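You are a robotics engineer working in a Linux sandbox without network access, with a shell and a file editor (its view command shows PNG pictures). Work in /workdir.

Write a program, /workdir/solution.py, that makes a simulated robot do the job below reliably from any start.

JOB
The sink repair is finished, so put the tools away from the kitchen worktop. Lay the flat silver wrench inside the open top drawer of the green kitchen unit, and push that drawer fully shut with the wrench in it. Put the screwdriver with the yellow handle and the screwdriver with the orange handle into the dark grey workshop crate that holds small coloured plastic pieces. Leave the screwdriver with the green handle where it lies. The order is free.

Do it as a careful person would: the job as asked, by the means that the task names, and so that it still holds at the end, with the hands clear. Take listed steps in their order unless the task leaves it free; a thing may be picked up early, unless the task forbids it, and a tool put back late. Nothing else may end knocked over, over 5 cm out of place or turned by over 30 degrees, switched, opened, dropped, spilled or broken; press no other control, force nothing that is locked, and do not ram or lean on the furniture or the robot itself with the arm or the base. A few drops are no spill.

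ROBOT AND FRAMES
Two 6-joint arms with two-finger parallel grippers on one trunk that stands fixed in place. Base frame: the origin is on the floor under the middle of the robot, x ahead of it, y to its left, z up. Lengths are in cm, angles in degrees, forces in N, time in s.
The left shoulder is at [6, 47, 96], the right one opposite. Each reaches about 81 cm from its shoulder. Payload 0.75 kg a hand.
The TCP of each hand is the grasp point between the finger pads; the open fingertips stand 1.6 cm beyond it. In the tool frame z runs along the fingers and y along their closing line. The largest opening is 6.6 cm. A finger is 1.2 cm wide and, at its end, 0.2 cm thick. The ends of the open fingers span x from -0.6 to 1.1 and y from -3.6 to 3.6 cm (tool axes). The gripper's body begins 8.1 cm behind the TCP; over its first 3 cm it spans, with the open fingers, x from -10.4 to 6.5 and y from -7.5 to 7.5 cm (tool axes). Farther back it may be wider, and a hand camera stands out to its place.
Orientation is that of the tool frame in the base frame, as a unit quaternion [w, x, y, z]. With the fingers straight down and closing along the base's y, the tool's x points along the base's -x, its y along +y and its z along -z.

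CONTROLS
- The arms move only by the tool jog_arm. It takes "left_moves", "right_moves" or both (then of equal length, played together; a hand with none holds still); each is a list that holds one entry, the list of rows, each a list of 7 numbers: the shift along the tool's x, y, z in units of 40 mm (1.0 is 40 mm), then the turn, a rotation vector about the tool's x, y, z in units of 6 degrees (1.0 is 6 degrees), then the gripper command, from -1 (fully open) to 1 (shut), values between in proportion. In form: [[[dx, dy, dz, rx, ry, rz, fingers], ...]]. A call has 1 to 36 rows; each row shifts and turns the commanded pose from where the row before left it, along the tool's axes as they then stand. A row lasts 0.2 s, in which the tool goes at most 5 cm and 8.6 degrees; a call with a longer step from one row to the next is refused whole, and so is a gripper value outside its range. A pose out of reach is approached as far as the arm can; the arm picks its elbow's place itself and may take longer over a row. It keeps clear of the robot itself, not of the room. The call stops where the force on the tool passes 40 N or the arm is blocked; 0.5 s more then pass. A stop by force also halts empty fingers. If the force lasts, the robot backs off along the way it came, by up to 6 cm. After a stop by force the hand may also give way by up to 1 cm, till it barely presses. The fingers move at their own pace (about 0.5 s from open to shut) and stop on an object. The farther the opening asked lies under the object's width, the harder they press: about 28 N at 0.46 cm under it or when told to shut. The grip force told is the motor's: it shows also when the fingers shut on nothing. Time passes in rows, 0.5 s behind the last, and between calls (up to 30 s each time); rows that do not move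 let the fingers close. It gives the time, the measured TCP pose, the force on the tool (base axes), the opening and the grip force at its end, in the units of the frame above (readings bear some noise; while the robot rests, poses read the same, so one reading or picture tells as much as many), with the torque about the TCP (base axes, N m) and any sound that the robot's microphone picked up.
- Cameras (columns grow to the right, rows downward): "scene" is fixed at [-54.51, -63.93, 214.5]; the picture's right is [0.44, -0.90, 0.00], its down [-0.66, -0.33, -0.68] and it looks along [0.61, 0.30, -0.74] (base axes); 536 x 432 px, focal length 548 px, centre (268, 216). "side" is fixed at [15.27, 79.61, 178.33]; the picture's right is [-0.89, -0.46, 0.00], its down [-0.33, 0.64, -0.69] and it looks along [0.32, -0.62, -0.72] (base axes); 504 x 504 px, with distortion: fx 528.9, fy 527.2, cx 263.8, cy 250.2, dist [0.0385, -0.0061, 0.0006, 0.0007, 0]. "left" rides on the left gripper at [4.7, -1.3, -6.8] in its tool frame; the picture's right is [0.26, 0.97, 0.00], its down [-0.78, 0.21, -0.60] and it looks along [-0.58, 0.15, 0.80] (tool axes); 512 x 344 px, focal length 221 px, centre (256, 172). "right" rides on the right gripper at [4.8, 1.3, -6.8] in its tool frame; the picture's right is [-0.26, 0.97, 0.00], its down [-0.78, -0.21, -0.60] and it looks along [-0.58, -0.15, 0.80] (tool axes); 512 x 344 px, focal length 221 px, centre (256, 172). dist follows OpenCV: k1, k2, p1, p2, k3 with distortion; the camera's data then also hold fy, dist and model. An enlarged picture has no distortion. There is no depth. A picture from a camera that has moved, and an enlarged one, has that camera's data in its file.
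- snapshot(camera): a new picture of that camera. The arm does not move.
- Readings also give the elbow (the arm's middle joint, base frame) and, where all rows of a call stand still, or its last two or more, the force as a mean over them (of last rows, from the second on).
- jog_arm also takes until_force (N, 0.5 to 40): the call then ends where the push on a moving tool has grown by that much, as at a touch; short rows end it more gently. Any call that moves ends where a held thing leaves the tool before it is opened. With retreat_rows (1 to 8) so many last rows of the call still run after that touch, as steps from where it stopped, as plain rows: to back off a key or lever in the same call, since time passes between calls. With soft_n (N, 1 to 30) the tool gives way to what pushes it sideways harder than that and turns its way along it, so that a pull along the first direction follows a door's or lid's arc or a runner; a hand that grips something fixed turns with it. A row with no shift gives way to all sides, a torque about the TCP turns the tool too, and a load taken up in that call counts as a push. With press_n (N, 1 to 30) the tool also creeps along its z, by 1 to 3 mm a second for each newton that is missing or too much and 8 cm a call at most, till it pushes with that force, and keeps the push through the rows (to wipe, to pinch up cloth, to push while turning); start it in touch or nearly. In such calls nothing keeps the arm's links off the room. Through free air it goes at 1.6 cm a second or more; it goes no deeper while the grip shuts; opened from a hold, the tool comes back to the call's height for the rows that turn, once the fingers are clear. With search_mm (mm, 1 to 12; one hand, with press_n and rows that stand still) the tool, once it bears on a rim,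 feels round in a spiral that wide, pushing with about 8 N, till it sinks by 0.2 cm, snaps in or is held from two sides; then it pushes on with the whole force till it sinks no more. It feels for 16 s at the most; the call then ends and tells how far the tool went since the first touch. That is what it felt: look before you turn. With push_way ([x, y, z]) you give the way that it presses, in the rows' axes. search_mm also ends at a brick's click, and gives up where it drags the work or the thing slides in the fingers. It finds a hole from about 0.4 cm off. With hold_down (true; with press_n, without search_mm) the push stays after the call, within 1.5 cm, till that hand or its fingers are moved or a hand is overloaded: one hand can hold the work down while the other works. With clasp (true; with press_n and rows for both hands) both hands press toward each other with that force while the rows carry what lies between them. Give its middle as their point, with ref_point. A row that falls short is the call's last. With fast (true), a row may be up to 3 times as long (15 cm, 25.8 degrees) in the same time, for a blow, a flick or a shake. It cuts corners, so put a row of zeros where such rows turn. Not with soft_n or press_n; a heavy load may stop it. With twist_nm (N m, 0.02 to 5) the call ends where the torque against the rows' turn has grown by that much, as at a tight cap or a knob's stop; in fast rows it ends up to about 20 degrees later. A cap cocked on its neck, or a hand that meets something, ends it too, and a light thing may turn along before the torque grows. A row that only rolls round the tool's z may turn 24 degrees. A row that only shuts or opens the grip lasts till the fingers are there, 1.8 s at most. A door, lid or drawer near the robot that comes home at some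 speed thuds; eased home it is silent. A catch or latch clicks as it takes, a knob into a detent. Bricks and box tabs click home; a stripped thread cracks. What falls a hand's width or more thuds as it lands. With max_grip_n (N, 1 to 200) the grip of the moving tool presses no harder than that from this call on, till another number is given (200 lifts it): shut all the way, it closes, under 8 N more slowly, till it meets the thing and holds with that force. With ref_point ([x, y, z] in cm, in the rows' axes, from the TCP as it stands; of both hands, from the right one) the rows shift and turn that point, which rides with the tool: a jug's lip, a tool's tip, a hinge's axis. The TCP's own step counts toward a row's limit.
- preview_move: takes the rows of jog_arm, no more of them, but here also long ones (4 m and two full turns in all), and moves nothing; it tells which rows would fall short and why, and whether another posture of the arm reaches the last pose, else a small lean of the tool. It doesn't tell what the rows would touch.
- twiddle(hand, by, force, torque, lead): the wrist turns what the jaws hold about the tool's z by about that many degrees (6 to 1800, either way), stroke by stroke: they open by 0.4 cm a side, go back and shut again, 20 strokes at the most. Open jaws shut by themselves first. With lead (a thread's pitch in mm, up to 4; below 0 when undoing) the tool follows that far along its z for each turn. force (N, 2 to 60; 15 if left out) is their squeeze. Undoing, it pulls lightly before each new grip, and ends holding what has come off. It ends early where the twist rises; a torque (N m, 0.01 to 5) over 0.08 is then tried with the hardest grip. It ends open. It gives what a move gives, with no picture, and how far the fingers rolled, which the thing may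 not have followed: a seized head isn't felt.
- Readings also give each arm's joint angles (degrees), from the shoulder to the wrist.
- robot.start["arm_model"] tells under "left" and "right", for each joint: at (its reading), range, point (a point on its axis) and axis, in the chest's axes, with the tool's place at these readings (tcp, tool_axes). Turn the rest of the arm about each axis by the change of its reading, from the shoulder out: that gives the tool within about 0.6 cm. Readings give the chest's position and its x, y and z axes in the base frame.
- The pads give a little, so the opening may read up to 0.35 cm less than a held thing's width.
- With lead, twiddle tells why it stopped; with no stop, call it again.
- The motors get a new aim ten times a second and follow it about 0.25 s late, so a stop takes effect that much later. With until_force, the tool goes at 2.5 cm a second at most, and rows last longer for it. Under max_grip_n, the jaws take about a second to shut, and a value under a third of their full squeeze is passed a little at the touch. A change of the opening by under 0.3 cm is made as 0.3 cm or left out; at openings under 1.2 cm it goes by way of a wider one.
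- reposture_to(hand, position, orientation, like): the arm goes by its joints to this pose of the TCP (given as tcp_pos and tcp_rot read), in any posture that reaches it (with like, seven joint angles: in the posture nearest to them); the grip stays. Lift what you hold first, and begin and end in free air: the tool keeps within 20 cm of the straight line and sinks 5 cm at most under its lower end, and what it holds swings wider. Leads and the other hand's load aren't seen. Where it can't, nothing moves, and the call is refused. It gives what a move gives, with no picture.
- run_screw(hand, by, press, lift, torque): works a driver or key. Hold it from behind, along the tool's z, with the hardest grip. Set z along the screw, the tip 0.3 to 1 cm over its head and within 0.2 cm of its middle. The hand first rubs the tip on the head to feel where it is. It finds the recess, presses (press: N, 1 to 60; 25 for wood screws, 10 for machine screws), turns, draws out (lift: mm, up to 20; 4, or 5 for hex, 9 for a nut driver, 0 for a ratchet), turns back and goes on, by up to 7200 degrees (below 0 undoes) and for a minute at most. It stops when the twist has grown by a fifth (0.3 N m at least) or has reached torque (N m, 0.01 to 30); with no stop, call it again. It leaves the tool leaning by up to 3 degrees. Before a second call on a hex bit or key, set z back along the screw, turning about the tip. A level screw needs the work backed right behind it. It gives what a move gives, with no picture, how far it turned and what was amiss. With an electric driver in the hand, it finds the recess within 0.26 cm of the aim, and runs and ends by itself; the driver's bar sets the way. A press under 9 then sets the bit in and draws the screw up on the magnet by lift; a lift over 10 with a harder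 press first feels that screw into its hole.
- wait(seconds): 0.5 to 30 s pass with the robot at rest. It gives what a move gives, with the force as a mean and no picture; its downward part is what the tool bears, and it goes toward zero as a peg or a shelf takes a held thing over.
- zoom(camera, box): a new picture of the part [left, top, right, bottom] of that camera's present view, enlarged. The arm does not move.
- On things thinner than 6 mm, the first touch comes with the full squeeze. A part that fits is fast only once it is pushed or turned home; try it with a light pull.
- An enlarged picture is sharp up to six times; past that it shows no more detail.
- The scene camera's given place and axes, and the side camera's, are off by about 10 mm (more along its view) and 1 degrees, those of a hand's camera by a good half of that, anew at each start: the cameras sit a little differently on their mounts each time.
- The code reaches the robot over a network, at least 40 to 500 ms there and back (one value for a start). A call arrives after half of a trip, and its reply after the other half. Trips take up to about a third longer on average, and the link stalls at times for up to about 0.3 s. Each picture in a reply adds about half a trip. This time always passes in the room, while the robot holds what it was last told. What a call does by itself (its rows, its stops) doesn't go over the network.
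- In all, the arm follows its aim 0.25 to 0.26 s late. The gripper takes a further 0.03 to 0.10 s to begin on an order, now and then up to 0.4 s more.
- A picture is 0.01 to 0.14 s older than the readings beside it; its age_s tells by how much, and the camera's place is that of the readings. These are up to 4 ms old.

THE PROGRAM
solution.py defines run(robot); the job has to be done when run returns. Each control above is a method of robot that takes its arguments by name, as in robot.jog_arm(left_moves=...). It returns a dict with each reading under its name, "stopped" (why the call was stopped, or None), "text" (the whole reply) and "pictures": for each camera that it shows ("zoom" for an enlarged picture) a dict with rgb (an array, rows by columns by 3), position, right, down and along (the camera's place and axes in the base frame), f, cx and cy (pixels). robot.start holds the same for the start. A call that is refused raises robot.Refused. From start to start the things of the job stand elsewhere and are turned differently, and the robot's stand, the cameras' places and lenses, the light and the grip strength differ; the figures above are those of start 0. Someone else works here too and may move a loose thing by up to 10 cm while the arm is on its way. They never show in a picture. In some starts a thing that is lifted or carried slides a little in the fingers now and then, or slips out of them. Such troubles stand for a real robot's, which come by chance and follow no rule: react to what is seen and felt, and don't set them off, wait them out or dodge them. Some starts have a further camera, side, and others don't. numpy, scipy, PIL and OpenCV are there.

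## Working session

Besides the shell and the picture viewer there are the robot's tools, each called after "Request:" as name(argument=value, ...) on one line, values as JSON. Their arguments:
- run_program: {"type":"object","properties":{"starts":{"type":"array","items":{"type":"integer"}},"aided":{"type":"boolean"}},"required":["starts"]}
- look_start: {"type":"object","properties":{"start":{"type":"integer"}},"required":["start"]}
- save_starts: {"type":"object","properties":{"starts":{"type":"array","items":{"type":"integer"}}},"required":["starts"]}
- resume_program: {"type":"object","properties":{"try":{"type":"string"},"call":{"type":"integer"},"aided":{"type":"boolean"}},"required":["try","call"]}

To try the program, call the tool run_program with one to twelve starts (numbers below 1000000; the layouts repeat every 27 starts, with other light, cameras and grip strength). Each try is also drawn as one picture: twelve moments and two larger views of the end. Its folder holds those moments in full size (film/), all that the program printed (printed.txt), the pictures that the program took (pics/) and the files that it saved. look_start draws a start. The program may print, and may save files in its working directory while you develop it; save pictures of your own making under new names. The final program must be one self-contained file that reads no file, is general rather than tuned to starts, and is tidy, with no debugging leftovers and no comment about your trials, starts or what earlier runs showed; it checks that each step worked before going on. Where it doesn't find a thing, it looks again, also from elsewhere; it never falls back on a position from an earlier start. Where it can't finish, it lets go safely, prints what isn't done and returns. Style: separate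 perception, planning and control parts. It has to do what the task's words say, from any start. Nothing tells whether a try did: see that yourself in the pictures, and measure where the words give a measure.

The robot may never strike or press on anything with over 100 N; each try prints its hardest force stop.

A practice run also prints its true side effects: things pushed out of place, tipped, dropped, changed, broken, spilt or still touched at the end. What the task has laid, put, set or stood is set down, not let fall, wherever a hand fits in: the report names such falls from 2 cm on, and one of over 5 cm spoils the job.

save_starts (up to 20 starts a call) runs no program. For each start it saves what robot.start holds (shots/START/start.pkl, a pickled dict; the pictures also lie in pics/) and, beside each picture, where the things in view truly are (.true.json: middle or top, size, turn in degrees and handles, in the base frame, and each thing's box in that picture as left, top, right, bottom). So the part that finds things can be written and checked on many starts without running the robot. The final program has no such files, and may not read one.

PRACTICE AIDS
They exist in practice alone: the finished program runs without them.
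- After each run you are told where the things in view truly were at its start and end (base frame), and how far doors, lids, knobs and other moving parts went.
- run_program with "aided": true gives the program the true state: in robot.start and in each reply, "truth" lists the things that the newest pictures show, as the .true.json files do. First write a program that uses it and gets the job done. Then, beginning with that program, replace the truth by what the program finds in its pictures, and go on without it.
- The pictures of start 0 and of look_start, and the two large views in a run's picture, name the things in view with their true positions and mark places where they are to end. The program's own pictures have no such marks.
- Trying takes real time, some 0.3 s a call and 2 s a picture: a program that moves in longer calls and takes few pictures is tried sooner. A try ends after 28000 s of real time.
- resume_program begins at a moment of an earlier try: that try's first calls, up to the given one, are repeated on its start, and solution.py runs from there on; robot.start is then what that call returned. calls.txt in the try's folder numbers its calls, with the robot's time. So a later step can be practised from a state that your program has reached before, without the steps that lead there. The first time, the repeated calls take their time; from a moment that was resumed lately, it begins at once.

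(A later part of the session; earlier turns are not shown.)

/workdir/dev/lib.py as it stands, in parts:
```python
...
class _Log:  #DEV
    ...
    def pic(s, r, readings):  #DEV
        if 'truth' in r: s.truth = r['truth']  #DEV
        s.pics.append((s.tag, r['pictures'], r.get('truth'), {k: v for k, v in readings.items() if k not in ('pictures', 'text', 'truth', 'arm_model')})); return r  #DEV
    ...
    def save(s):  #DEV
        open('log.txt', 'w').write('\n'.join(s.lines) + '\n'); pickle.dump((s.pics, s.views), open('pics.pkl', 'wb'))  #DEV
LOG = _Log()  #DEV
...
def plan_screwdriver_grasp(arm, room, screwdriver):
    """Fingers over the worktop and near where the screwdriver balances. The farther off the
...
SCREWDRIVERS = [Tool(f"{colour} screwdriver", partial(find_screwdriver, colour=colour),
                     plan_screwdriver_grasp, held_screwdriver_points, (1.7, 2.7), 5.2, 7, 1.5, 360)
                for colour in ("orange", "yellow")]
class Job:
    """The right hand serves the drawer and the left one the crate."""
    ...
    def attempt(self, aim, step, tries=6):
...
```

```bash
cd /workdir && cat dev/src/20_planning.py
```

```text
# ======================================================================================
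# Planning
# ======================================================================================

def attitude(heading, pitch, roll=0.0):
    """Tool axes for fingers that lean `pitch` along a heading and are rolled about it.
    The hand camera trails the fingers, and they close across the heading."""
    angles = np.stack(np.broadcast_arrays(heading, roll, np.negative(pitch)), axis=-1)
    return Rotation.from_euler("ZXY", angles, degrees=True).as_matrix() * [-1.0, 1.0, -1.0]


def fingertip_points(opening):
    return box_points([-0.6, 0.6], [-opening / 2 - 0.2, opening / 2 + 0.2], [FINGERTIP])


def finger_points(opening):
    sections = [(-1.0, 1.4, 0.9), (-4.0, 2.2, 1.6), (-6.5, 1.6, 2.0)]
    return np.vstack([fingertip_points(opening)] + [
        box_points([-half, half], [-opening / 2 - thick, opening / 2 + thick], [z])
        for z, half, thick in sections])


GRIPPER_BODY = np.vstack([
    box_points([-2.4, 2.4], np.linspace(-7.5, 7.5, 7), [-8.1, -11.1]),      # finger rail
    box_points([-3.0, 0.0, 3.0], [-3.0, 3.0], np.arange(-13.0, -24, -2.5)),  # motor and wrist
    box_points([4.2, 6.5], [-2.3, 0.0, 2.3], [-6.5, -8.8]),                 # hand camera
    box_points([-10.4, -8.0, -5.5], [-2.3, 2.3], [-9.5, -12.0, -14.5]),     # bracket opposite
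])


def gripper_points(opening):
    return np.vstack([finger_points(opening), GRIPPER_BODY])


class ArmModel:
    """Tells which poses an arm reaches, elbow up and wrist not flipped."""

    def __init__(self, model, chest):
        points = np.array(model["point"]) + chest
        self.shoulder, elbow, wrist = points[1], points[3], points[5]
        self.upper, self.fore = length(elbow - self.shoulder), length(wrist - elbow)
        self.hand = length(np.array(model["tcp"]) + chest - wrist)
        self.limits = np.array(model["range"])
        _, upper_rise, fore_rise = self._links(wrist)
        self.shoulder_zero = model["at"][1] + np.degrees(upper_rise)
        self.elbow_zero = model["at"][3] - np.degrees(upper_rise - fore_rise)
        self.play = np.eye(3)   # turn from the tool axes as read to the true ones

    def _links(self, wrist):
        offset = wrist - self.shoulder
        span = length(offset)
        rise = np.arcsin(offset[..., 2] / span)
        spread = (self.upper ** 2 - self.fore ** 2) / span
        return (span, rise + np.arccos(np.clip((span + spread) / (2 * self.upper), -1, 1)),
                rise - np.arccos(np.clip((span - spread) / (2 * self.fore), -1, 1)))

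    def bearing(self, point):
        return heading_of(point - self.shoulder)

    def reserve(self, pose):
        """How far the arm is from full stretch; negative too where a joint is near its end."""
        axes = pose.rotation @ self.play.T
        closing, fingers = axes[..., 1], axes[..., 2]
        wrist = pose.position - SAG - self.hand * fingers
        span, upper_rise, fore_rise = self._links(wrist)
        outward = heading_vector(self.bearing(wrist))
        forearm = np.cos(fore_rise)[..., None] * outward + np.sin(fore_rise)[..., None] * UP
        level = np.cross(UP, outward)
        hinge = np.cross(forearm, fingers)
        bend = np.degrees(np.arctan2(length(hinge), np.sum(forearm * fingers, axis=-1)))

        def angle(first, second):
            return np.degrees(np.arctan2(length(np.cross(first, second)),
                                         np.sum(first * second, axis=-1)))

        joint_room = np.min([
            self.limits[1, 1] - (self.shoulder_zero - np.degrees(upper_rise)),
            self.limits[3, 1] - (self.elbow_zero + np.degrees(upper_rise - fore_rise)),
            self.limits[4, 1] - angle(hinge, level),
            self.limits[5, 1] - bend,
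            self.limits[6, 1] - angle(hinge, closing),
            bend - 10], axis=0)
        return np.minimum(self.upper + self.fore - span, joint_room - 4)


LEAST_RESERVE = 0.7


def strain(reserve):
    """Cost of working near full stretch, where the arm is least exact and feels least."""
    return np.where(reserve < LEAST_RESERVE, np.inf, (np.maximum(4.2 - reserve, 0) / 1.5) ** 2)


def outside(*gaps):
    """Distance from a box, given how far a point is beyond it along each axis."""
    return np.sqrt(sum(np.maximum(gap, 0) ** 2 for gap in gaps))


@dataclass
class Room:
    """What the hands must stay clear of."""
    edge: float                 # x of the worktop's front edge
    crate: Thing = None
    drawer: Drawer = None       # while it is open
    clutter: Clutter = None     # the pieces in the crate

    def depth_in_crate(self, points):
        """How far within the crate's walls points are, seen from above; negative outside."""
        if self.crate is None:
            return np.full(points.shape[:-1], -np.inf)
        beyond = np.abs(self.crate.to_own(points)[..., :2]) - CRATE_SIZE / 2
        return np.maximum(-beyond.max(-1), 0) - length(np.maximum(beyond, 0))

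    def depth_in_drawer(self, points):
        if self.drawer is None:
            return np.full(points.shape[:-1], -np.inf)
        return np.minimum(points[..., 0] - self.drawer.front,
                          DRAWER_WIDTH / 2 - np.abs(points[..., 1] - self.drawer.middle))

    def crowding(self, points):
        """How surely there are pieces under these points."""
        return self.clutter.at(self.crate.to_own(points))

    def wall_gaps(self, points):
        """Distances from the walls of the crate and the drawer, and from the worktop."""
        x, z = points[..., 0], points[..., 2]
        return np.array([
            outside(np.abs(self.depth_in_crate(points) - 0.4) - 0.4, z - CRATE_RIM),
            outside(np.abs(self.depth_in_drawer(points) - DRAWER_WALL / 2) - DRAWER_WALL / 2, z - DRAWER_TOP),
            outside(self.edge - x, z - WORKTOP)])

    def wall_gap(self, points, floor):
        """Least distance of each set of points from all that rises above this floor."""
        gaps = self.wall_gaps(points).min(-1)
        return gaps[0] if floor >= WORKTOP else gaps.min(0)

    def gaps(self, points):
        """Distances from each of the obstacles."""
        x, y, z = np.moveaxis(points, -1, 0)
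        return np.array([*self.wall_gaps(points),
                         outside(-self.depth_in_drawer(points), z - DRAWER_FLOOR),
                         outside(self.edge + 36 - x),   # tap, bottle, jug and wall
                         outside(x - STAND_FRONT, np.abs(y) - STAND_SIDE, z - STAND_TOP)])

    def hazard(self, points):
        """How bad it is to lose a load over these places: it may end on the floor, in the sink
        or too near a wall to be taken up again."""
        inset, height = points[..., 0] - self.edge, points[..., 2] - WORKTOP
        in_crate, in_drawer = self.depth_in_crate(points), self.depth_in_drawer(points)
        elsewhere = (5 * ramp(np.abs(inset - LANE), 0.5, 3.5) + 3 * ramp(in_crate, -9, -5)
                     + 0.25 * np.maximum(height - 5, 0))
        return np.select([in_crate > 3, (in_drawer > DRAWER_WALL) & (inset < LANE - 2)],
                         [1.0, 1 + 4 * ramp(in_drawer, 16, 10)], elsewhere)


def sample_way(*poses):
    """Closely spaced poses along straight ways through the given ones."""
    legs = []
    for start, goal in zip(poses, poses[1:]):
        far, turn = start.distance(goal)
        legs.append(start.towards(goal, np.linspace(0, 1, 2 + int(max(far / 2, turn / 8)))))
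    return Pose(np.vstack([leg.position for leg in legs]), np.vstack([leg.rotation for leg in legs]))


def detours(arm, start, goal):
    """Lists of waypoints that lead over or round what may stand between two poses."""
    def via(along, turned, rise, back):
        place = start.position + along * (goal.position - start.position)
        place[2] = max(start.position[2], goal.position[2]) + rise
        return Pose(place - back * heading_vector(arm.bearing(place)),
                    start.towards(goal, [turned]).rotation[0])

    choices = product([0, 0.25, 0.5, 0.75, 1], [0, 0.5, 1], [0, 4, 9], [-4, 0, 4, 9])
    routes = [[via(*choice)] for choice in choices]
    for rise, back, pitch in product([0, 5, 12], [0, 6, 14], [20, 40]):
        first, last, middle = via(0, 0, rise, back), via(1, 1, rise, back), via(0.5, 0, rise, back)
        neutral = Pose(middle.position, attitude(arm.bearing(middle.position), pitch))
        routes += [[neutral], [first, last], [first, neutral, last]]
    return routes


def sidesteps(start, goal):
    """Lists of waypoints that leave one pose and enter the other from the front or a side."""
    shifts = box_points([0.0, -5.0, -12.0], [0.0, -6.0, 6.0], [0.0, 6.0, 14.0])[1:]
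    ways_out, ways_in = ([[]] + [[pose.shifted(shift)] for shift in shifts] for pose in (start, goal))
    return [way_out + way_in for way_out, way_in in product(ways_out, ways_in)]


def lane_routes(room, start, goal):
    """Lists of waypoints that lead low along the worktop's front strip, then up to the goal."""
    low = max(start.position[2] + 1, WORKTOP + 4)
    routes = []
    for inset, along, turned in product([LANE, LANE - 1.5, LANE - 3], np.linspace(0, 1, 6), [0, 0.5, 1]):
        x, y = room.edge + inset, start.position[1] + along * (goal.position[1] - start.position[1])
        rotations = start.towards(goal, [turned * along, turned]).rotation
        routes.append([Pose(np.array([x, start.position[1], low]), start.rotation),
                       Pose(np.array([x, y, low]), rotations[0]),
                       Pose(np.array([x, y, max(low, goal.position[2])]), rotations[1])])
    return routes


def plan_route(arm, room, start, goal, outline, loaded=False):
    """Waypoints that take the hand (with the given outline) clear of the room to the goal.
    A load is kept low over the worktop as far as can be."""
    def least_gaps(poses):
        return room.gaps(poses.carry(outline)).min((1, 2))

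    ends = start.towards(goal, [0, 1])
    wanted_gaps = np.minimum(least_gaps(ends) - 0.1, 3.5)
    wanted_reserve = min(LEAST_RESERVE, arm.reserve(ends).min() - 0.1)

    def effort(way):
        steps = length(np.diff(way.position, axis=0))
        return steps @ (1 + loaded * room.hazard(way.position[1:]))

    def best_of(routes):
        best_cost, best = np.inf, None
        for vias in routes:
            way = sample_way(start, *vias, goal)
            cost = effort(way) + 2 * len(vias)
            if cost >= best_cost or arm.reserve(way).min() < wanted_reserve:
                continue
            gaps = least_gaps(way)
            cost += 30 * np.maximum(wanted_gaps - gaps, 0).max()
            if cost < best_cost and (gaps >= np.minimum(wanted_gaps, 1.5)).all():
                best_cost, best = cost, vias + [goal]
            if not loaded and best_cost < start.distance(goal)[0] + 2:
                break
        return best

    lanes = lane_routes(room, start, goal) if loaded else []
    route = best_of([[]] + lanes + detours(arm, start, goal)) or best_of(sidesteps(start, goal))
    if route is None:
        raise OutOfReach("there is no clear way for the hand")
    return route


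def plan_rest(arm, swing=50, heading=50, pitch=15):
    """A pose high over the arm's shoulder, clear of everything. The arm's swing and the hand's
    heading count outward, away from the other arm and from the scene camera's view of the work."""
    outward = np.sign(arm.shoulder[1])
    rotation = attitude(outward * heading, pitch)
    wrist = arm.shoulder + 22.0 * heading_vector(outward * swing) + 40.0 * UP
    return Pose(wrist + arm.hand * rotation[:, 2], rotation)


def plan_look(arm, room, target, distance, swing=0.0):
    """A pose from which the hand camera sees the target from above, between the fingertips."""
    pitch, turn, farther = combinations(np.arange(-20, 51, 2.5), [0, -12, 12, -25, 25], [0, 4, 8])
    rotation = attitude(arm.bearing(target) + swing + turn, pitch)
    camera, sight = np.array([4.7, 0.0, -6.8]), unit(np.array([-0.42, 0.0, 1.0]))
    poses = Pose(target - rotation @ camera - (rotation @ sight) * (distance + farther)[:, None],
                 rotation)
    outline = poses.carry(gripper_points(FULL_OPENING))
    over_things = (outline[..., 0] < room.edge + LANE) | (outline[..., 2] > WORKTOP + 13)
    clear = (room.gaps(outline).min((0, 2)) > 4) & over_things.all(-1)
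    cost = ((pitch + 20) / 25) ** 2 + (turn / 15) ** 2 + farther / 4 + strain(arm.reserve(poses) - 1)
    cost[~clear] = np.inf
    if not np.isfinite(cost.min()):
        raise OutOfReach("no place to look from")
    return poses[np.argmin(cost)]


@dataclass
class Grasp:
    pose: Pose          # fingertips on the ground, astride the thing
    hover: Pose         # just above that
    pitch: float        # lean of the fingers along the thing
    skew: float         # how far the closing fingers have to turn the thing
    axis: np.ndarray    # the held thing's heading, in tool axes
    middle: np.ndarray  # its middle, in tool axes
    cost: float


def choose_grasp(arm, room, thing, section, candidates, cost):
    """The cheapest of the candidates (flip, skew, pitch, roll, offset along the thing) that the
    arm reaches clear of all walls. `section` is the thing's width and thickness."""
    cost, flip, skew, pitch, roll, offset = np.array([cost, *candidates])[:, np.isfinite(cost)]
    width, thickness = section
    if not len(cost):
        return None
    rotation = attitude(thing.heading + flip + skew, pitch, roll)
    fingers = rotation[..., 2]
    above = -(fingertip_points(width) @ rotation[:, 2].T).min(0) - thickness / 2
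    depth = above / -fingers[:, 2]
    held = thing.middle + offset[:, None] * heading_vector(thing.heading)
    poses = Pose(held - depth[:, None] * fingers, rotation)
    hovers = poses.shifted(4.0 * UP - 1.3 * heading_vector(thing.heading + flip + skew))
    cost = cost + strain(np.minimum(arm.reserve(poses), arm.reserve(hovers) + 0.5))
    order = np.argsort(cost)[:np.isfinite(cost).sum()]
    outline = gripper_points(FULL_OPENING)
    for chunk in np.array_split(order, len(order) // 500 + 1):
        gaps = [room.wall_gap(places[chunk].carry(outline), thing.middle[2]) for places in (poses, hovers)]
        for index in chunk[np.minimum(*gaps) > 1.8]:
            lean = np.radians(pitch[index])
            axis = np.array([-np.cos(lean), 0.0, np.sin(lean)]) * np.cos(np.radians(flip[index]))
            return Grasp(poses[index], hovers[index], pitch[index], skew[index], axis,
                         depth[index] * UP - offset[index] * axis, cost[index])
    return None


def plan_wrench_grasp(arm, room, wrench):
    """The thin wrench needs both fingertips down, so the hand hardly rolls."""
    candidates = flip, skew, pitch, roll, offset = combinations(
        [0, 180], np.arange(-60, 61, 5), np.arange(0, 44, 3), [-6, -3, 0, 3, 6], np.arange(-3, 4))
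    turn = wrap(wrench.heading + flip + skew - arm.bearing(wrench.middle))
    tips = wrench.middle[0] + offset * heading_vector(wrench.heading)[0]
    on_ground = (tips > room.edge + 1.5) | (wrench.middle[2] < WORKTOP)
    cost = ((skew / 8) ** 2 + (roll / 3) ** 2 + (pitch / 25) ** 2 + (offset / 1.2) ** 2
            + (turn / 90) ** 2 + np.where((np.abs(turn) < 125) & on_ground, 0, np.inf))
    return choose_grasp(arm, room, wrench, (WRENCH_WIDTH, WRENCH_THICKNESS), candidates, cost)


RAKE_OPENING = 3.5


def plan_rake(arm, room, wrench):
    """For a wrench that lies crosswise at arm's length: poses that set the parted fingertips
    down behind it and draw it nearer, or None."""
    bearing = arm.bearing(wrench.middle)
    away = bearing + wrap(wrench.heading + 90 - bearing, 180)
    pull = min(14.0, wrench.middle[0] - room.edge - LANE)
    skew, pitch, offset = combinations(np.arange(-20, 21, 5), np.arange(0, 46, 3), np.arange(-3, 4))
    rotation = attitude(away + skew, pitch)
    behind = 1.2 + RAKE_OPENING / 2 * np.abs(np.sin(np.radians(skew)))
    tips = (wrench.middle + np.outer(offset, heading_vector(wrench.heading))
            + np.outer(behind, heading_vector(away)))
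    tips[:, 2] = WORKTOP
    starts = Pose(tips - rotation @ [0.6, 0.0, FINGERTIP], rotation)
    hovers = starts.shifted(3.5 * UP - heading_vector(away))
    cost = ((skew / 10) ** 2 + (pitch / 40) ** 2 + (offset / 1.5) ** 2
            + strain(np.minimum(arm.reserve(starts), arm.reserve(hovers) + 0.5)))
    best = np.argmin(cost)
    if pull < 2 or not np.isfinite(cost[best]):
        return None
    return hovers[best], starts[best], starts[best].shifted(-pull * heading_vector(away + skew[best]))


def plan_screwdriver_grasp(arm, room, screwdriver):
    """Fingers over the worktop and near where the screwdriver balances. The farther off the
    crate is from this arm, the more they lean, which gives the hand more reach."""
    lean = np.interp(length((room.crate.middle - arm.shoulder)[:2]), [60, 70], [30, 42])
    candidates = flip, skew, pitch, roll, offset = combinations(
        [0, 180], np.arange(-40, 41, 4), np.arange(0, 43, 3), np.arange(-18, 19, 3),
        BALANCE + np.array([-2, -1, 0, 0.3, 0.6, 1, 1.5, 2.5, 4]))
    turn = wrap(screwdriver.heading + flip + skew - arm.bearing(screwdriver.middle))
    inset = screwdriver.middle[0] + offset * heading_vector(screwdriver.heading)[0] - room.edge
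    cost = ((skew / 9) ** 2 + (roll / 8) ** 2 + ((pitch - lean) / 12) ** 2 + (offset - BALANCE) ** 2
            + np.maximum(1.2 - inset, 0) ** 2 + np.where((np.abs(turn) < 125) & (inset > 0.5), 0, np.inf))
    return choose_grasp(arm, room, screwdriver, [2 * HANDLE_RADIUS] * 2, candidates, cost)


def plan_shaft_grasp(arm, room, screwdriver):
    """Fingers on the shaft, well clear of the collar."""
    candidates = flip, skew, pitch, roll, offset = combinations(
        [0, 180], np.arange(-15, 16, 5), np.arange(0, 43, 6), np.arange(-20, 21, 5),
        NECK - np.arange(2.6, SHAFT_LENGTH - 1, 0.7))
    turn = wrap(screwdriver.heading + flip + skew - arm.bearing(screwdriver.middle))
    cost = ((skew / 9) ** 2 + (roll / 10) ** 2 + ((pitch - 30) / 20) ** 2 + (NECK - offset) / 2
            + np.where(np.abs(turn) < 125, 0, np.inf))
    return choose_grasp(arm, room, screwdriver, (2 * SHAFT_RADIUS, 2 * HANDLE_RADIUS), candidates, cost)


def rod_points(grasp, stations, radius):
    """Outline of a held rod in tool axes; stations count from its middle along its heading."""
    across = np.array([0.0, 1.0, 0.0])
    ring = np.array([across, -across, np.cross(grasp.axis, across), np.cross(across, grasp.axis)])
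    axis = grasp.middle + np.outer(stations, grasp.axis)
    return (axis[:, None] + radius * ring).reshape(-1, 3)


def held_wrench_points(grasp):
    return rod_points(grasp, np.linspace(-0.5, 0.5, 9) * WRENCH_LENGTH, WRENCH_THICKNESS / 2)


def held_screwdriver_points(grasp):
    shaft = NECK - np.linspace(0, SHAFT_LENGTH, 5)
    return np.vstack([rod_points(grasp, np.linspace(-0.5, 0.5, 5) * HANDLE_LENGTH, HANDLE_RADIUS),
                      rod_points(grasp, shaft, SHAFT_RADIUS)])


def resting_poses(grasp, middle, rotation, outline, surface):
    """Hand poses with the held thing's middle over `middle` and the lowest point on a surface."""
    position = middle - rotation @ grasp.middle
    position[..., 2] = surface - (rotation[..., 2, :] @ outline.T).min(-1)
    return Pose(position, rotation)


DEEPEST = STRIP - HANDLE_LENGTH / 2 - 0.6   # inset of a handle that lies flat before the sink
ELBOW_ROOM = 11.0                           # how far from the crate the hand takes a handle with ease


def plan_draw_in(arm, room, pose, grasp):
    """Where to slide a screwdriver that lies on the brink, so that it is lifted well inside it."""
    wanted = max(room.edge + DEEPEST - pose.carry(grasp.middle[None])[0, 0], 0)
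    ahead, aside = combinations(np.linspace(wanted, 0, 6), np.arange(-8, 9.0))
    poses = pose.shifted(np.stack([ahead, aside, 0 * ahead], axis=-1))
    gap = room.wall_gap(poses.carry(gripper_points(2 * HANDLE_RADIUS)), WORKTOP)
    cost = (2 * (wanted - ahead) + np.abs(aside) / 5 + np.maximum(4 - gap, 0) ** 2
            + np.minimum(strain(arm.reserve(poses.shifted(2 * AHEAD))), 20))
    return Pose(poses.position[np.argmin(cost)], pose.rotation)


def plan_draw_out(room, screwdriver):
    """Shifts that take a screwdriver over the sink's rim to the front strip, clear of the crate."""
    inward = room.edge + DEEPEST - screwdriver.middle[0]
    aside = np.sign(screwdriver.middle[1] - room.crate.middle[1])
    aside *= max(ELBOW_ROOM + room.depth_in_crate(screwdriver.middle), 0)
    return np.array([[0, 0, 1.3], [inward, aside, 1.3], [inward, aside, 0.2]])


def plan_relay(giver, taker, room, grasp):
    """Where on the front strip the one hand should leave its screwdriver for the other to take."""
    flip = 0 if grasp.axis[0] < 0 else 180
    outline = np.vstack([held_screwdriver_points(grasp), fingertip_points(2 * HANDLE_RADIUS)])
    between = (giver.shoulder[1] + taker.shoulder[1]) / 2
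    roll = np.arange(-35, 36, 5.0)
    options = []
    for aside, back, heading in product(range(-2, 15, 2), [0, 0.7, 1.4], [-10, 0, 10]):
        middle = np.array([room.edge + DEEPEST - back, between + aside, WORKTOP + HANDLE_RADIUS])
        poses = resting_poses(grasp, middle, attitude(heading + flip, grasp.pitch, roll), outline, WORKTOP)
        cost = strain(giver.reserve(poses.shifted(2.5 * UP))) + (roll / 20) ** 2 + back ** 2
        cost[room.wall_gap(poses.carry(gripper_points(4.0)), WORKTOP) < 3] = np.inf
        options.append((cost.min(), Thing(middle, heading), poses[np.argmin(cost)]))
    best_cost, best = np.inf, None
    for cost, laid, pose in sorted(options, key=lambda option: option[0]):
        next_grasp = plan_screwdriver_grasp(taker, room, laid) if cost < best_cost else None
        if next_grasp is not None and cost + next_grasp.cost < best_cost:
            best_cost, best = cost + next_grasp.cost, pose
    if best is None:
        raise OutOfReach("there is no place that both hands reach")
    return best


def plan_crate_entry(arm, room, rest, outline):
    """A pose over the rim from which the hand goes straight to `rest` without touching a wall."""
    outward = heading_vector(arm.bearing(rest.position))
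    best_cost, best = np.inf, None
    for back, lean in product([0, 3, 6, 9], [0, 6, 12, 18, 24]):
        tilt = Rotation.from_rotvec(np.cross(outward, UP) * lean, degrees=True).as_matrix()
        top = Pose(rest.position - back * outward, tilt @ rest.rotation)
        top = top.shifted((CRATE_RIM + 3.8 - top.carry(outline)[:, 2].min()) * UP)
        way = sample_way(top, rest.shifted(3 * UP), rest)
        gap = room.wall_gap(way.carry(outline), CRATE_FLOOR).min()
        cost = (strain(arm.reserve(way).min()) + (lean / 15) ** 2 + (back / 8) ** 2
                + (np.inf if gap < 0.8 else 2 * max(3 - gap, 0) ** 2))
        if cost < best_cost:
            best_cost, best = cost, top
    return best_cost, best


def plan_crate_placement(arm, room, grasp):
    """Poses over the crate and on its floor, with the screwdriver as clear of the pieces
    as can be had, and so level that it hardly falls even if a piece props up one end."""
    crate, grip = room.crate, 2 * HANDLE_RADIUS
    flip = 0 if grasp.axis[0] < 0 else 180
    half = CRATE_SIZE / 2 - 4
    along, across, turn = combinations(np.arange(-half[0], half[0] + 0.1),
                                       np.arange(-half[1], half[1] + 0.1), np.arange(-100, 101, 10))
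    middle = crate.to_world(np.stack([along, across, 0 * along], axis=-1))
    heading = arm.bearing(middle) + turn + flip

    def footprint(stations, sides):
        return placed(box_points(stations, sides, [0.0]), middle, heading)

    blade = NECK - SHAFT_LENGTH
    fits = (room.depth_in_crate(footprint([blade, HANDLE_LENGTH / 2], [0.0])) > 2).all(-1)
    near = length((middle - arm.shoulder)[:, :2]) < arm.upper + arm.fore + arm.hand - 4
    middle, heading = middle[fits & near], heading[fits & near]
    if not len(middle):
        raise OutOfReach("the crate is out of reach")
    held_at = -grasp.middle @ grasp.axis
    under_handle, under_fingers, under_shaft, round_butt = (
        room.crowding(footprint(stations, sides)).mean(-1) for stations, sides in [
            (np.linspace(-6.5, 4.5, 9), [-0.8, 0.8]), ([held_at - 0.5, held_at + 1.5], [-1.8, 1.8]),
            (np.linspace(blade, -7, 5), [0.0]), ([3.5, 5.5], [-1.0, 1.0])])
    crowding = 16 * under_handle + 8 * under_fingers + 4 * under_shaft
    propped = np.minimum(2 * (under_fingers + round_butt), 1.0)

    spot, roll, raised = combinations(np.arange(len(middle)), np.arange(-32, 33, 8), [0, 6, 12, 17])
    rotation = attitude(heading[spot] - flip, grasp.pitch - raised, roll)
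    low_parts = np.vstack([held_screwdriver_points(grasp), fingertip_points(grip + 1)])
    poses = resting_poses(grasp, middle[spot], rotation, low_parts, CRATE_FLOOR)
    centre = poses.carry((grasp.middle - HANDLE_LENGTH / 2 * grasp.axis)[None])[:, 0]
    fall = centre[:, 2] - CRATE_FLOOR - HANDLE_RADIUS + PIECE_HEIGHT * propped[spot]
    headroom = poses.position[:, 2] + (rotation[:, 2] @ GRIPPER_BODY.T).min(-1) - CRATE_FLOOR - PIECE_HEIGHT
    cost = (crowding[spot] + (roll / 25) ** 2 + (raised / 12) ** 2 + 0.1 * fall ** 4
            + np.where(headroom < 0.2, np.inf, 2 * np.maximum(1.5 - headroom, 0) ** 2)
            + strain(arm.reserve(poses.shifted(2.5 * UP))))
    outline = np.vstack([held_screwdriver_points(grasp), gripper_points(grip + 1)])
    order = np.argsort(cost)[:min(np.isfinite(cost).sum(), 24000)]
    for chunk in np.array_split(order, len(order) // 2000 + 1):
        gap = room.wall_gap(poses[chunk].carry(outline), CRATE_FLOOR)
        cost[chunk] += np.where(gap < 0.9, np.inf, np.maximum(3.5 - gap, 0) ** 2)
    best_cost, best = np.inf, None
    for index in order[np.argsort(cost[order])][:150]:
        if cost[index] >= best_cost:
            break
        entry_cost, entry = plan_crate_entry(arm, room, poses[index], outline)
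        if cost[index] + entry_cost < best_cost:
            best_cost, best = cost[index] + entry_cost, (entry, poses[index])
            chosen = index  #DEV
    if best is None:
        raise OutOfReach("there is no place in the crate that the hand reaches")
    LOG('crate placement', best_cost, best[0].position, best[1].position, arm.reserve(best[0]), arm.reserve(best[1]), 'fall', fall[chosen], 'raised', raised[chosen], 'roll', roll[chosen], 'crowding', crowding[spot[chosen]])  #DEV
    return best


def plan_drawer_placement(arm, room, grasp):
    """Poses over the drawer and on its floor, with the wrench well inside it."""
    drawer = room.drawer
    heading, x, y = combinations(np.arange(-130, 131, 10),
                                 (drawer.front + DRAWER_WALL + room.edge) / 2 + np.arange(-4, 5, 2),
                                 drawer.middle + np.arange(-16, 17, 4))
    middle = np.stack([x, y, np.zeros_like(x)], axis=-1)
    low_parts = np.vstack([held_wrench_points(grasp), fingertip_points(WRENCH_WIDTH)])
    rests = resting_poses(grasp, middle, attitude(heading, grasp.pitch), low_parts, DRAWER_FLOOR)
    tops = rests.shifted((WORKTOP + 4 - DRAWER_FLOOR) * UP)
    outline = np.vstack([low_parts, gripper_points(WRENCH_WIDTH + 1)])
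    gap = np.min([room.wall_gap(rests.shifted(rise * UP).carry(outline), DRAWER_FLOOR)
                  for rise in (0, 4, 8, 12)], axis=0)
    cost = (strain(np.minimum(arm.reserve(rests), arm.reserve(tops)) - 1)
            + np.where(gap < 2.5, np.inf, np.maximum(5.5 - gap, 0) ** 2)
            + length(middle - grasp.pose.position * [1, 1, 0]) / 15
            + ((heading - heading_of(grasp.pose.rotation @ -AHEAD)) / 100) ** 2
            + (wrap(heading - arm.bearing(middle)) / 90) ** 2)
    best = np.argmin(cost)
    if not np.isfinite(cost[best]):
        raise OutOfReach("the drawer is out of reach")
    LOG('drawer placement', cost[best], heading[best], middle[best], gap[best])  #DEV
    return tops[best], rests[best]


def plan_drawer_push(arm, room, front):
    """Poses above the drawer's front, before it, and at the end of a push that takes it in to
    `front`; or None. The shut fingertips bear beside the pull and end lying flat enough to pass
    under the worktop."""
    drawer = room.drawer

    def pushing(x, y, heading, pitch):
        rotation = attitude(heading, pitch)
        return Pose(np.array([x, y, PULL_HEIGHT - 1]) - rotation @ (FINGERTIP * UP), rotation)

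    best_cost, best = np.inf, None
    for side, heading, pitch, last_pitch in product([-1, 1], range(-21, 22, 7), [40, 52, 65], [69, 73]):
        y = drawer.middle + side * (PULL_LENGTH / 2 + 5)
        before, end = pushing(drawer.front - 4.0, y, heading, pitch), pushing(front, y, heading, last_pitch)
        poses = [before.shifted((DRAWER_TOP + 8 - PULL_HEIGHT) * UP), before, end]
        way = sample_way(*poses)
        reserve = arm.reserve(way).min()
        stand_gap = Room(np.inf).gaps(way.carry(gripper_points(0.0))).min()
        x, _, z = end.carry(gripper_points(0.0)).T
        slab_gap = outside(room.edge - x, WORKTOP - SLAB - z).min()
        cost = (max(8 - reserve, 0) / 2 + max(8 - stand_gap, 0) + max(3 - slab_gap, 0)
                + abs(heading) / 30 + (65 - pitch) / 20)
        if min(reserve, stand_gap) > 4 and slab_gap > 1.2 and cost < best_cost:
            best_cost, best = cost, poses
    return best
```

Request:
run_program(starts=[528,542,560])

```text
start 528: the program ran to its end; ended at 326 s after 193 calls; force stops 0; side effects: none; picture: runs/042_start528/film.png
truly, at the start (base frame, cm): ten millimeter wrench middle [58.0, -31.1, 91.3], turned -107.0 degrees; top kitchen unit drawer inside top [49.8, -72.9, 76.8], turned -90.0 degrees; top kitchen unit drawer middle [43.2, -72.9, 78.7], slid to 32.0 (shut 0.0, open 47.5); screwdriver middle [47.0, -5.3, 92.1], turned 82.0 degrees; scrap crate middle [63.0, 42.4, 97.2], turned 94.0 degrees; screwdriver middle [47.0, 15.7, 92.1], turned 82.0 degrees; failed print middle [51.8, 44.7, 92.8], turned -109.0 degrees; failed print middle [52.5, 54.7, 92.7], turned 35.0 degrees; failed print middle [54.8, 48.8, 92.8], turned -143.0 degrees; failed print middle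 [54.7, 39.9, 92.8], turned -118.0 degrees; failed print middle [52.2, 31.2, 92.9], turned -104.0 degrees; failed print middle [52.7, 26.4, 93.0], turned 89.0 degrees; failed print middle [61.2, 43.5, 92.8], turned 109.0 degrees; failed print middle [60.9, 38.6, 92.9], turned 81.0 degrees; failed print middle [60.9, 56.9, 92.7], turned -35.0 degrees; failed print middle [59.7, 32.0, 92.9], turned 97.0 degrees
truly, at the end (base frame, cm): ten millimeter wrench middle [71.0, -64.4, 77.0], turned 179.0 degrees; top kitchen unit drawer middle [75.2, -72.9, 78.7], slid to -0.0 (shut 0.0, open 47.5); screwdriver middle [61.0, 37.7, 95.5], turned 170.0 degrees; scrap crate middle [63.0, 42.4, 97.2], turned 94.0 degrees; screwdriver middle [59.2, 47.8, 93.8], turned -78.0 degrees; failed print middle [52.5, 54.7, 92.7], turned 35.0 degrees; failed print middle [51.8, 44.7, 92.8], turned -109.0 degrees; failed print middle [54.8, 48.8, 92.8], turned -143.0 degrees
truly, parts that move: top kitchen unit drawer slides from 0 (shut) to 475 (open) mm: 320 at the start, -0 to 320.3 on the way, -0 at the end; toaster browning dial turns from 0 (shut) to 250 (open) degrees: 100 at the start, 100 to 100 on the way, 100 at the end; second kitchen unit drawer slides from 0 (shut) to 475 (open) mm: 0 at the start, 0 to 0 on the way, 0 at the end; third kitchen unit drawer slides from 0 (shut) to 475 (open) mm: 0 at the start, 0 to 0 on the way, 0 at the end; toaster lever slides from 0 (shut) to 76 (open) mm: -0 at the start, -0 to -0 on the way, -0 at the end

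start 542: the program ran to its end; ended at 343 s after 217 calls; force stops 1, the hardest at 40 N; side effects: none; picture: runs/042_start542/film.png
truly, at the start (base frame, cm): ten millimeter wrench middle [67.9, -44.5, 91.3], turned -66.0 degrees; top kitchen unit drawer inside top [59.8, -72.9, 76.8], turned -90.0 degrees; top kitchen unit drawer middle [53.2, -72.9, 78.7], slid to 32.0 (shut 0.0, open 47.5); screwdriver middle [57.0, -5.3, 92.1], turned 82.0 degrees; scrap crate middle [79.6, 44.9, 97.0], turned -176.0 degrees; screwdriver middle [57.0, 15.7, 92.1], turned 82.0 degrees; failed print middle [63.1, 47.3, 92.6], turned 156.0 degrees; failed print middle [63.0, 52.7, 92.6], turned 6.0 degrees; failed print middle [65.0, 42.8, 92.6], turned 55.0 degrees; failed print middle [67.8, 52.0, 92.6], turned 9.0 degrees
truly, at the end (base frame, cm): ten millimeter wrench middle [86.9, -66.1, 77.0], turned 35.0 degrees; top kitchen unit drawer middle [85.2, -72.9, 78.7], slid to 0.0 (shut 0.0, open 47.5); screwdriver middle [74.4, 50.0, 95.1], turned -157.0 degrees; scrap crate middle [79.6, 44.9, 97.0], turned -176.0 degrees; screwdriver middle [71.6, 43.4, 93.4], turned 156.0 degrees
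truly, parts that move: top kitchen unit drawer slides from 0 (shut) to 475 (open) mm: 320 at the start, 0 to 320 on the way, 0 at the end; toaster cancel button slides from 0 (shut) to 2 (open) mm: -0 at the start, -0 to -0 on the way, -0 at the end; toaster browning dial turns from 0 (shut) to 250 (open) degrees: 100 at the start, 100 to 100 on the way, 100 at the end; third kitchen unit drawer slides from 0 (shut) to 475 (open) mm: 0 at the start, 0 to 0 on the way, 0 at the end; toaster lever slides from 0 (shut) to 76 (open) mm: -0 at the start, -0 to -0 on the way, -0 at the end
While trying to lay the wrench in the drawer: it slipped out of the fingers.

start 560: the program ran to its end; ended at 318 s after 207 calls; force stops 1, the hardest at 40 N; side effects: none; picture: runs/042_start560/film.png
truly, at the start (base frame, cm): ten millimeter wrench middle [73.5, -41.0, 91.3], turned -73.0 degrees; top kitchen unit drawer inside top [59.8, -72.8, 76.8], turned -90.0 degrees; top kitchen unit drawer middle [53.2, -72.8, 78.7], slid to 32.0 (shut 0.0, open 47.5); screwdriver middle [57.0, -5.3, 92.1], turned 82.0 degrees; scrap crate middle [76.6, 42.2, 97.2], turned 6.0 degrees; screwdriver middle [57.0, 15.7, 92.1], turned 82.0 degrees; failed print middle [61.7, 47.2, 92.7], turned 89.0 degrees; failed print middle [63.3, 40.7, 92.8], turned 166.0 degrees; failed print middle [66.1, 45.0, 92.8], turned 10.0 degrees; failed print middle [63.4, 31.5, 92.9], turned 85.0 degrees
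truly, at the end (base frame, cm): ten millimeter wrench middle [80.1, -65.2, 77.0], turned 179.0 degrees; top kitchen unit drawer middle [85.2, -72.8, 78.7], slid to 0.0 (shut 0.0, open 47.5); screwdriver middle [69.7, 46.0, 93.9], turned -161.0 degrees; scrap crate middle [76.6, 42.2, 97.2], turned 6.0 degrees; screwdriver middle [65.4, 42.4, 92.7], turned -83.0 degrees
truly, parts that move: top kitchen unit drawer slides from 0 (shut) to 475 (open) mm: 320 at the start, 0 to 320.3 on the way, 0 at the end; second kitchen unit drawer slides from 0 (shut) to 475 (open) mm: 0 at the start, 0 to 0 on the way, 0 at the end; third kitchen unit drawer slides from 0 (shut) to 475 (open) mm: 0 at the start, 0 to 0 on the way, 0 at the end; toaster lever slides from 0 (shut) to 76 (open) mm: -0 at the start, -0 to -0 on the way, -0 at the end
```

```bash
cd /workdir && ls runs | tail -4 && cat runs/042_start542/printed.txt && grep -n "=====\|SETBACK\|relay\|rake" runs/042_start542/log.txt | cut -c1-200
```

```text
041_start728
042_start528
042_start542
042_start560
While trying to lay the wrench in the drawer: it slipped out of the fingers.
1:===== find the worktop
9:===== lay the wrench in the drawer
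38:SETBACK it slipped out of the fingers
39:===== lay the wrench in the drawer
44:===== lay the fallen wrench down properly
86:===== shut the drawer
114:===== put the orange screwdriver into the crate
169:===== put the yellow screwdriver into the crate
183:relay [62.72 -0.36 93.04] 0.00 roll 35.00
266:===== take the left hand clear
268:===== take the right hand clear
```

View /workdir/runs/042_start528/film.png

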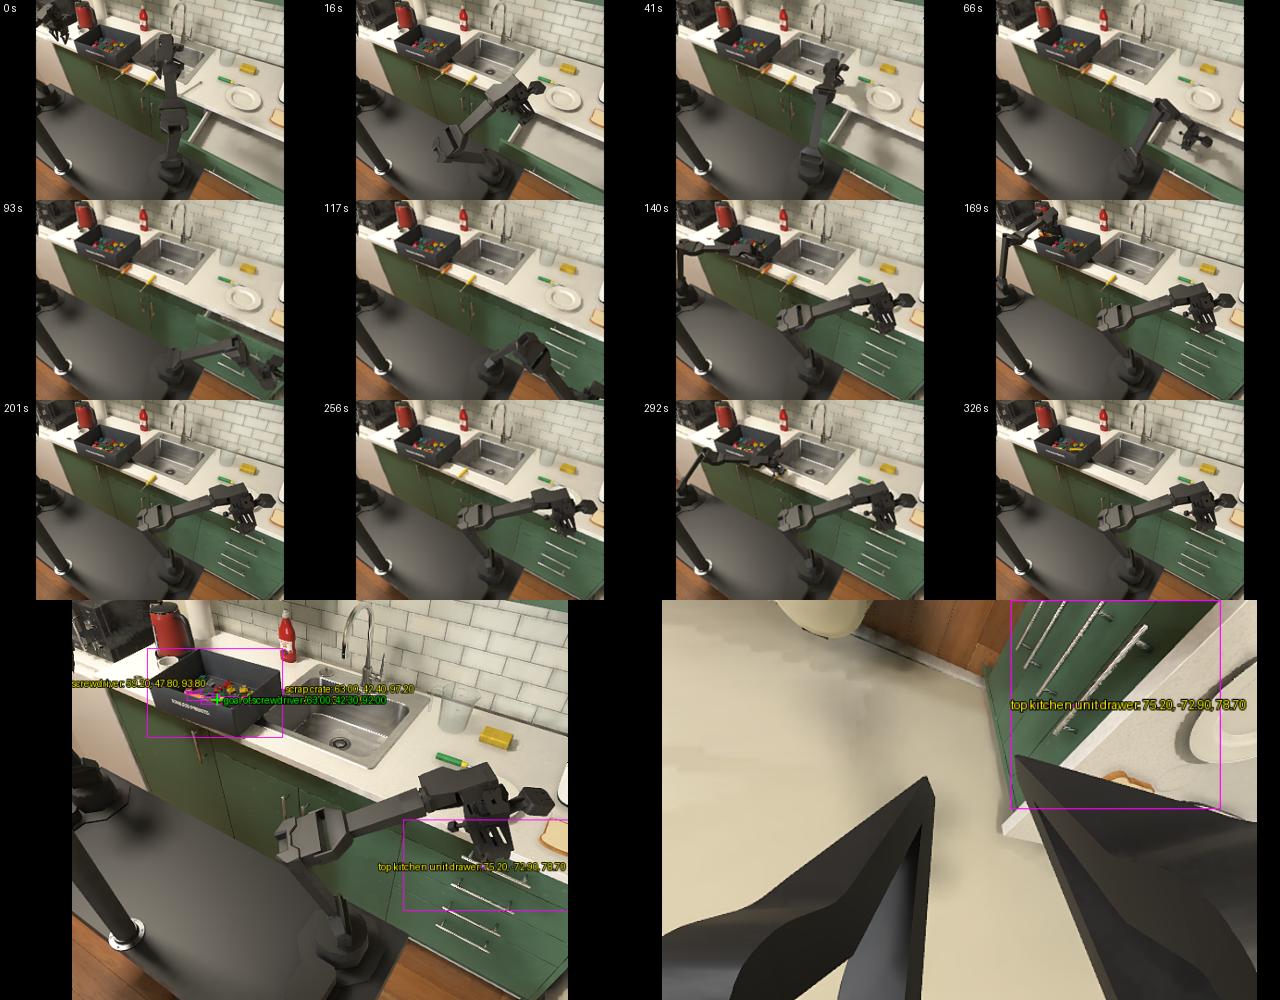

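```bash
cd /workdir && cat dev/exp.py; echo ----; cat dev/x_res.py; echo ----; cat dev/x_shaft.py; echo ----; cat dev/lg.py; echo ----; cat dev/build.py
```

```text
# python3 dev/exp.py FILE : solution.py = dev build + the run() in FILE (for resumed experiments)
import sys
lib=open('/workdir/dev/lib.py').read()
open('/workdir/solution.py','w').write(lib[:lib.index('def run(robot):')]+open(sys.argv[1]).read())
----
def resumed(robot, run, layout):
    import glob
    P, V = pickle.load(open(glob.glob(f'/workdir/runs/{run}')[0] + '/pics.pkl', 'rb'))
    st = pickle.load(open(f'/workdir/shots/{layout}/start.pkl', 'rb'))
    class R:
        Refused = robot.Refused
        start = {**robot.start, 'pictures': P[0][1], 'arm_model': st['arm_model'], 'chest position': st['chest position']}
        def __getattr__(s, n): return getattr(robot, n)
    return Job(R())
def run(robot):
    LOG.truth = None
    try: _run(robot)
    finally: LOG.save()
def _run(robot):
    job = resumed(robot, '033_start268', 25)
    job.attempt("find the worktop", job.survey)
    tool = SCREWDRIVERS[0]
    job.last_held[tool] = Thing(np.array([65., 40, 110]), 0.)
    job.attempt(f"put the {tool.name} into the crate", partial(job.stow, tool))
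    for hand in (job.left, job.right):
        job.attempt(f"take the {hand.side} hand clear", partial(job.park, hand))
----
def run(robot):
    LOG.truth = None; LOG.pic(robot.start, robot.start)
    try: _run(robot)
    finally: LOG.save()
def _run(robot):
    job = Job(robot)
    calls = []
    def plan(arm, room, thing):
        calls.append(1)
        return None if len(calls) == 1 else plan_screwdriver_grasp(arm, room, thing)
    tool = replace(SCREWDRIVERS[0], plan_grasp=plan)
    job.attempt("find the worktop", job.survey)
    job.attempt("orange", partial(job.stow, tool))
    for hand in (job.left, job.right):
        job.attempt(f"take the {hand.side} hand clear", partial(job.park, hand))
----
# python3 dev/lg.py RUN START [before] : non-jog lines, plus jog lines before setbacks and with sounds
import sys,glob,re
d=glob.glob(f'/workdir/runs/{int(sys.argv[1]):03d}_start{sys.argv[2]}')[0]; B=int(sys.argv[3]) if len(sys.argv)>3 else 4
L=open(d+'/log.txt').read().splitlines(); keep=set()
for i,l in enumerate(L):
    if not l.startswith(('    jog','  view')): keep.add(i)
    if 'SETBACK' in l or 'thud' in l or 'stopped' in l: keep|=set(range(max(i-B,0),i+1))
for i in sorted(keep):
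    l=L[i].replace('Thing(middle=array(','').replace('heading=','h').replace('score=','s').replace('np.float64','').replace(' screwdriver','')
    l=re.sub(r'(\d+\.\d\d)\d+',r'\1',l); l=re.sub(r'\s+',' ',l); print(i,l[:170])
----
import sys,glob,re
final='final' in sys.argv; aided='aided' in sys.argv
out=''
for f in sorted(glob.glob('/workdir/dev/src/*.py')):
    if ('aided' in f and not aided) or (final and 'devlog' in f): continue
    t=open(f).read()
    if final: t=''.join(l for l in t.splitlines(True) if not l.rstrip().endswith('#DEV'))
    out+=t
open(sys.argv[-1] if sys.argv[-1].endswith('.py') and len(sys.argv)>1 else '/workdir/solution.py','w').write(out)
compile(out,'solution.py','exec'); print(len(out.splitlines()),'lines')
```

```bash
cd /workdir && python3 dev/build.py dev/lib.py && cat > dev/x_shaft.py <<'EOF'
def run(robot):
    LOG.truth = None; LOG.pic(robot.start, robot.start)
    try: _run(robot)
    finally: LOG.save()
def _run(robot):
    global plan_shaft_grasp
    job = Job(robot)
    state = {'drawn': False, 'side': None}
    true_shaft = plan_shaft_grasp
    def shaft(arm, room, thing):
        return true_shaft(arm, room, thing) if np.sign(arm.shoulder[1]) == state['side'] else None
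    plan_shaft_grasp = shaft
    def plan(arm, room, thing):
        return plan_screwdriver_grasp(arm, room, thing) if state['drawn'] else None
    true_draw = job.draw_out
    def draw(hand, tool, thing):
        LOG('DRAW', hand.side)
        state['drawn'] = True
        return true_draw(hand, tool, thing)
    job.draw_out = draw
    job.attempt("find the worktop", job.survey)
    for tool, side in zip(SCREWDRIVERS, (1, -1)):
        state.update(drawn=False, side=side)
        job.attempt(tool.name, partial(job.stow, replace(tool, plan_grasp=plan)))
    for hand in (job.left, job.right):
        job.attempt(f"take the {hand.side} hand clear", partial(job.park, hand))
EOF
python3 dev/exp.py dev/x_shaft.py
```

```text
1949 lines
```

Request:
run_program(starts=[15,18], aided=true)

```text
start 15: the program ran to its end; ended at 266 s after 187 calls; force stops 0; side effects: none; picture: runs/043_start15/film.png
truly, at the start (base frame, cm): ten millimeter wrench middle [58.0, -31.1, 91.3], turned -107.0 degrees; top kitchen unit drawer inside top [49.8, -72.9, 76.8], turned -90.0 degrees; top kitchen unit drawer middle [43.2, -72.9, 78.7], slid to 32.0 (shut 0.0, open 47.5); screwdriver middle [47.0, -5.3, 92.1], turned 82.0 degrees; scrap crate middle [63.0, 42.4, 97.2], turned 94.0 degrees; screwdriver middle [47.0, 15.7, 92.1], turned 82.0 degrees; failed print middle [51.8, 44.7, 92.8], turned -109.0 degrees; failed print middle [52.5, 54.7, 92.7], turned 35.0 degrees; failed print middle [54.8, 48.8, 92.8], turned -143.0 degrees; failed print middle [54.7, 39.9, 92.8], turned -118.0 degrees; failed print middle [52.2, 31.2, 92.9], turned -104.0 degrees; failed print middle [52.7, 26.4, 93.0], turned 89.0 degrees; failed print middle [61.2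, 43.5, 92.8], turned 109.0 degrees; failed print middle [60.9, 38.6, 92.9], turned 81.0 degrees; failed print middle [60.9, 56.9, 92.7], turned -35.0 degrees; failed print middle [59.7, 32.0, 92.9], turned 97.0 degrees
truly, at the end (base frame, cm): ten millimeter wrench middle [58.0, -31.1, 91.3], turned -107.0 degrees; top kitchen unit drawer inside top [49.8, -72.9, 76.8], turned -90.0 degrees; top kitchen unit drawer middle [43.2, -72.9, 78.7], slid to 32.0 (shut 0.0, open 47.5); screwdriver middle [58.7, 46.9, 92.7], turned -91.0 degrees; scrap crate middle [63.0, 42.4, 97.2], turned 94.0 degrees; screwdriver middle [60.4, 34.4, 92.8], turned 96.0 degrees; failed print middle [52.5, 54.7, 92.7], turned 35.0 degrees; failed print middle [54.3, 48.8, 92.8], turned -144.0 degrees; failed print middle [51.8, 44.7, 92.8], turned -109.0 degrees
truly, parts that move: top kitchen unit drawer slides from 0 (shut) to 475 (open) mm: 320 at the start, 320 to 320 on the way, 320 at the end
While trying to orange screwdriver: it slipped out of the fingers.

start 18: the program ran to its end; ended at 350 s after 227 calls; force stops 0; side effects: none; picture: runs/043_start18/film.png
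truly, at the start (base frame, cm): ten millimeter wrench middle [65.7, -35.5, 91.3], turned 116.0 degrees; top kitchen unit drawer inside top [54.8, -72.9, 76.8], turned -90.0 degrees; top kitchen unit drawer middle [48.2, -72.9, 78.7], slid to 32.0 (shut 0.0, open 47.5); screwdriver middle [52.0, -5.3, 92.1], turned 82.0 degrees; scrap crate middle [72.8, 42.7, 97.2], turned -85.0 degrees; screwdriver middle [52.0, 15.7, 92.1], turned 82.0 degrees; failed print middle [62.3, 46.0, 92.8], turned -40.0 degrees; failed print middle [62.1, 37.1, 92.9], turned 10.0 degrees; failed print middle [62.4, 56.0, 92.7], turned -6.0 degrees; failed print middle [63.8, 51.4, 92.7], turned -126.0 degrees; failed print middle [64.7, 41.5, 92.8], turned 72.0 degrees; failed print middle [67.9, 48.0, 92.8], turned 37.0 degrees
truly, at the end (base frame, cm): ten millimeter wrench middle [65.7, -35.5, 91.3], turned 116.0 degrees; top kitchen unit drawer inside top [54.8, -72.9, 76.8], turned -90.0 degrees; top kitchen unit drawer middle [48.2, -72.9, 78.7], slid to 32.0 (shut 0.0, open 47.5); screwdriver middle [73.6, 32.5, 92.9], turned -89.0 degrees; scrap crate middle [72.8, 42.7, 97.2], turned -86.0 degrees; screwdriver middle [71.2, 51.7, 92.7], turned -107.0 degrees
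truly, parts that move: top kitchen unit drawer slides from 0 (shut) to 475 (open) mm: 320 at the start, 320 to 320 on the way, 320 at the end
While trying to orange screwdriver: it slipped out of the fingers.
```

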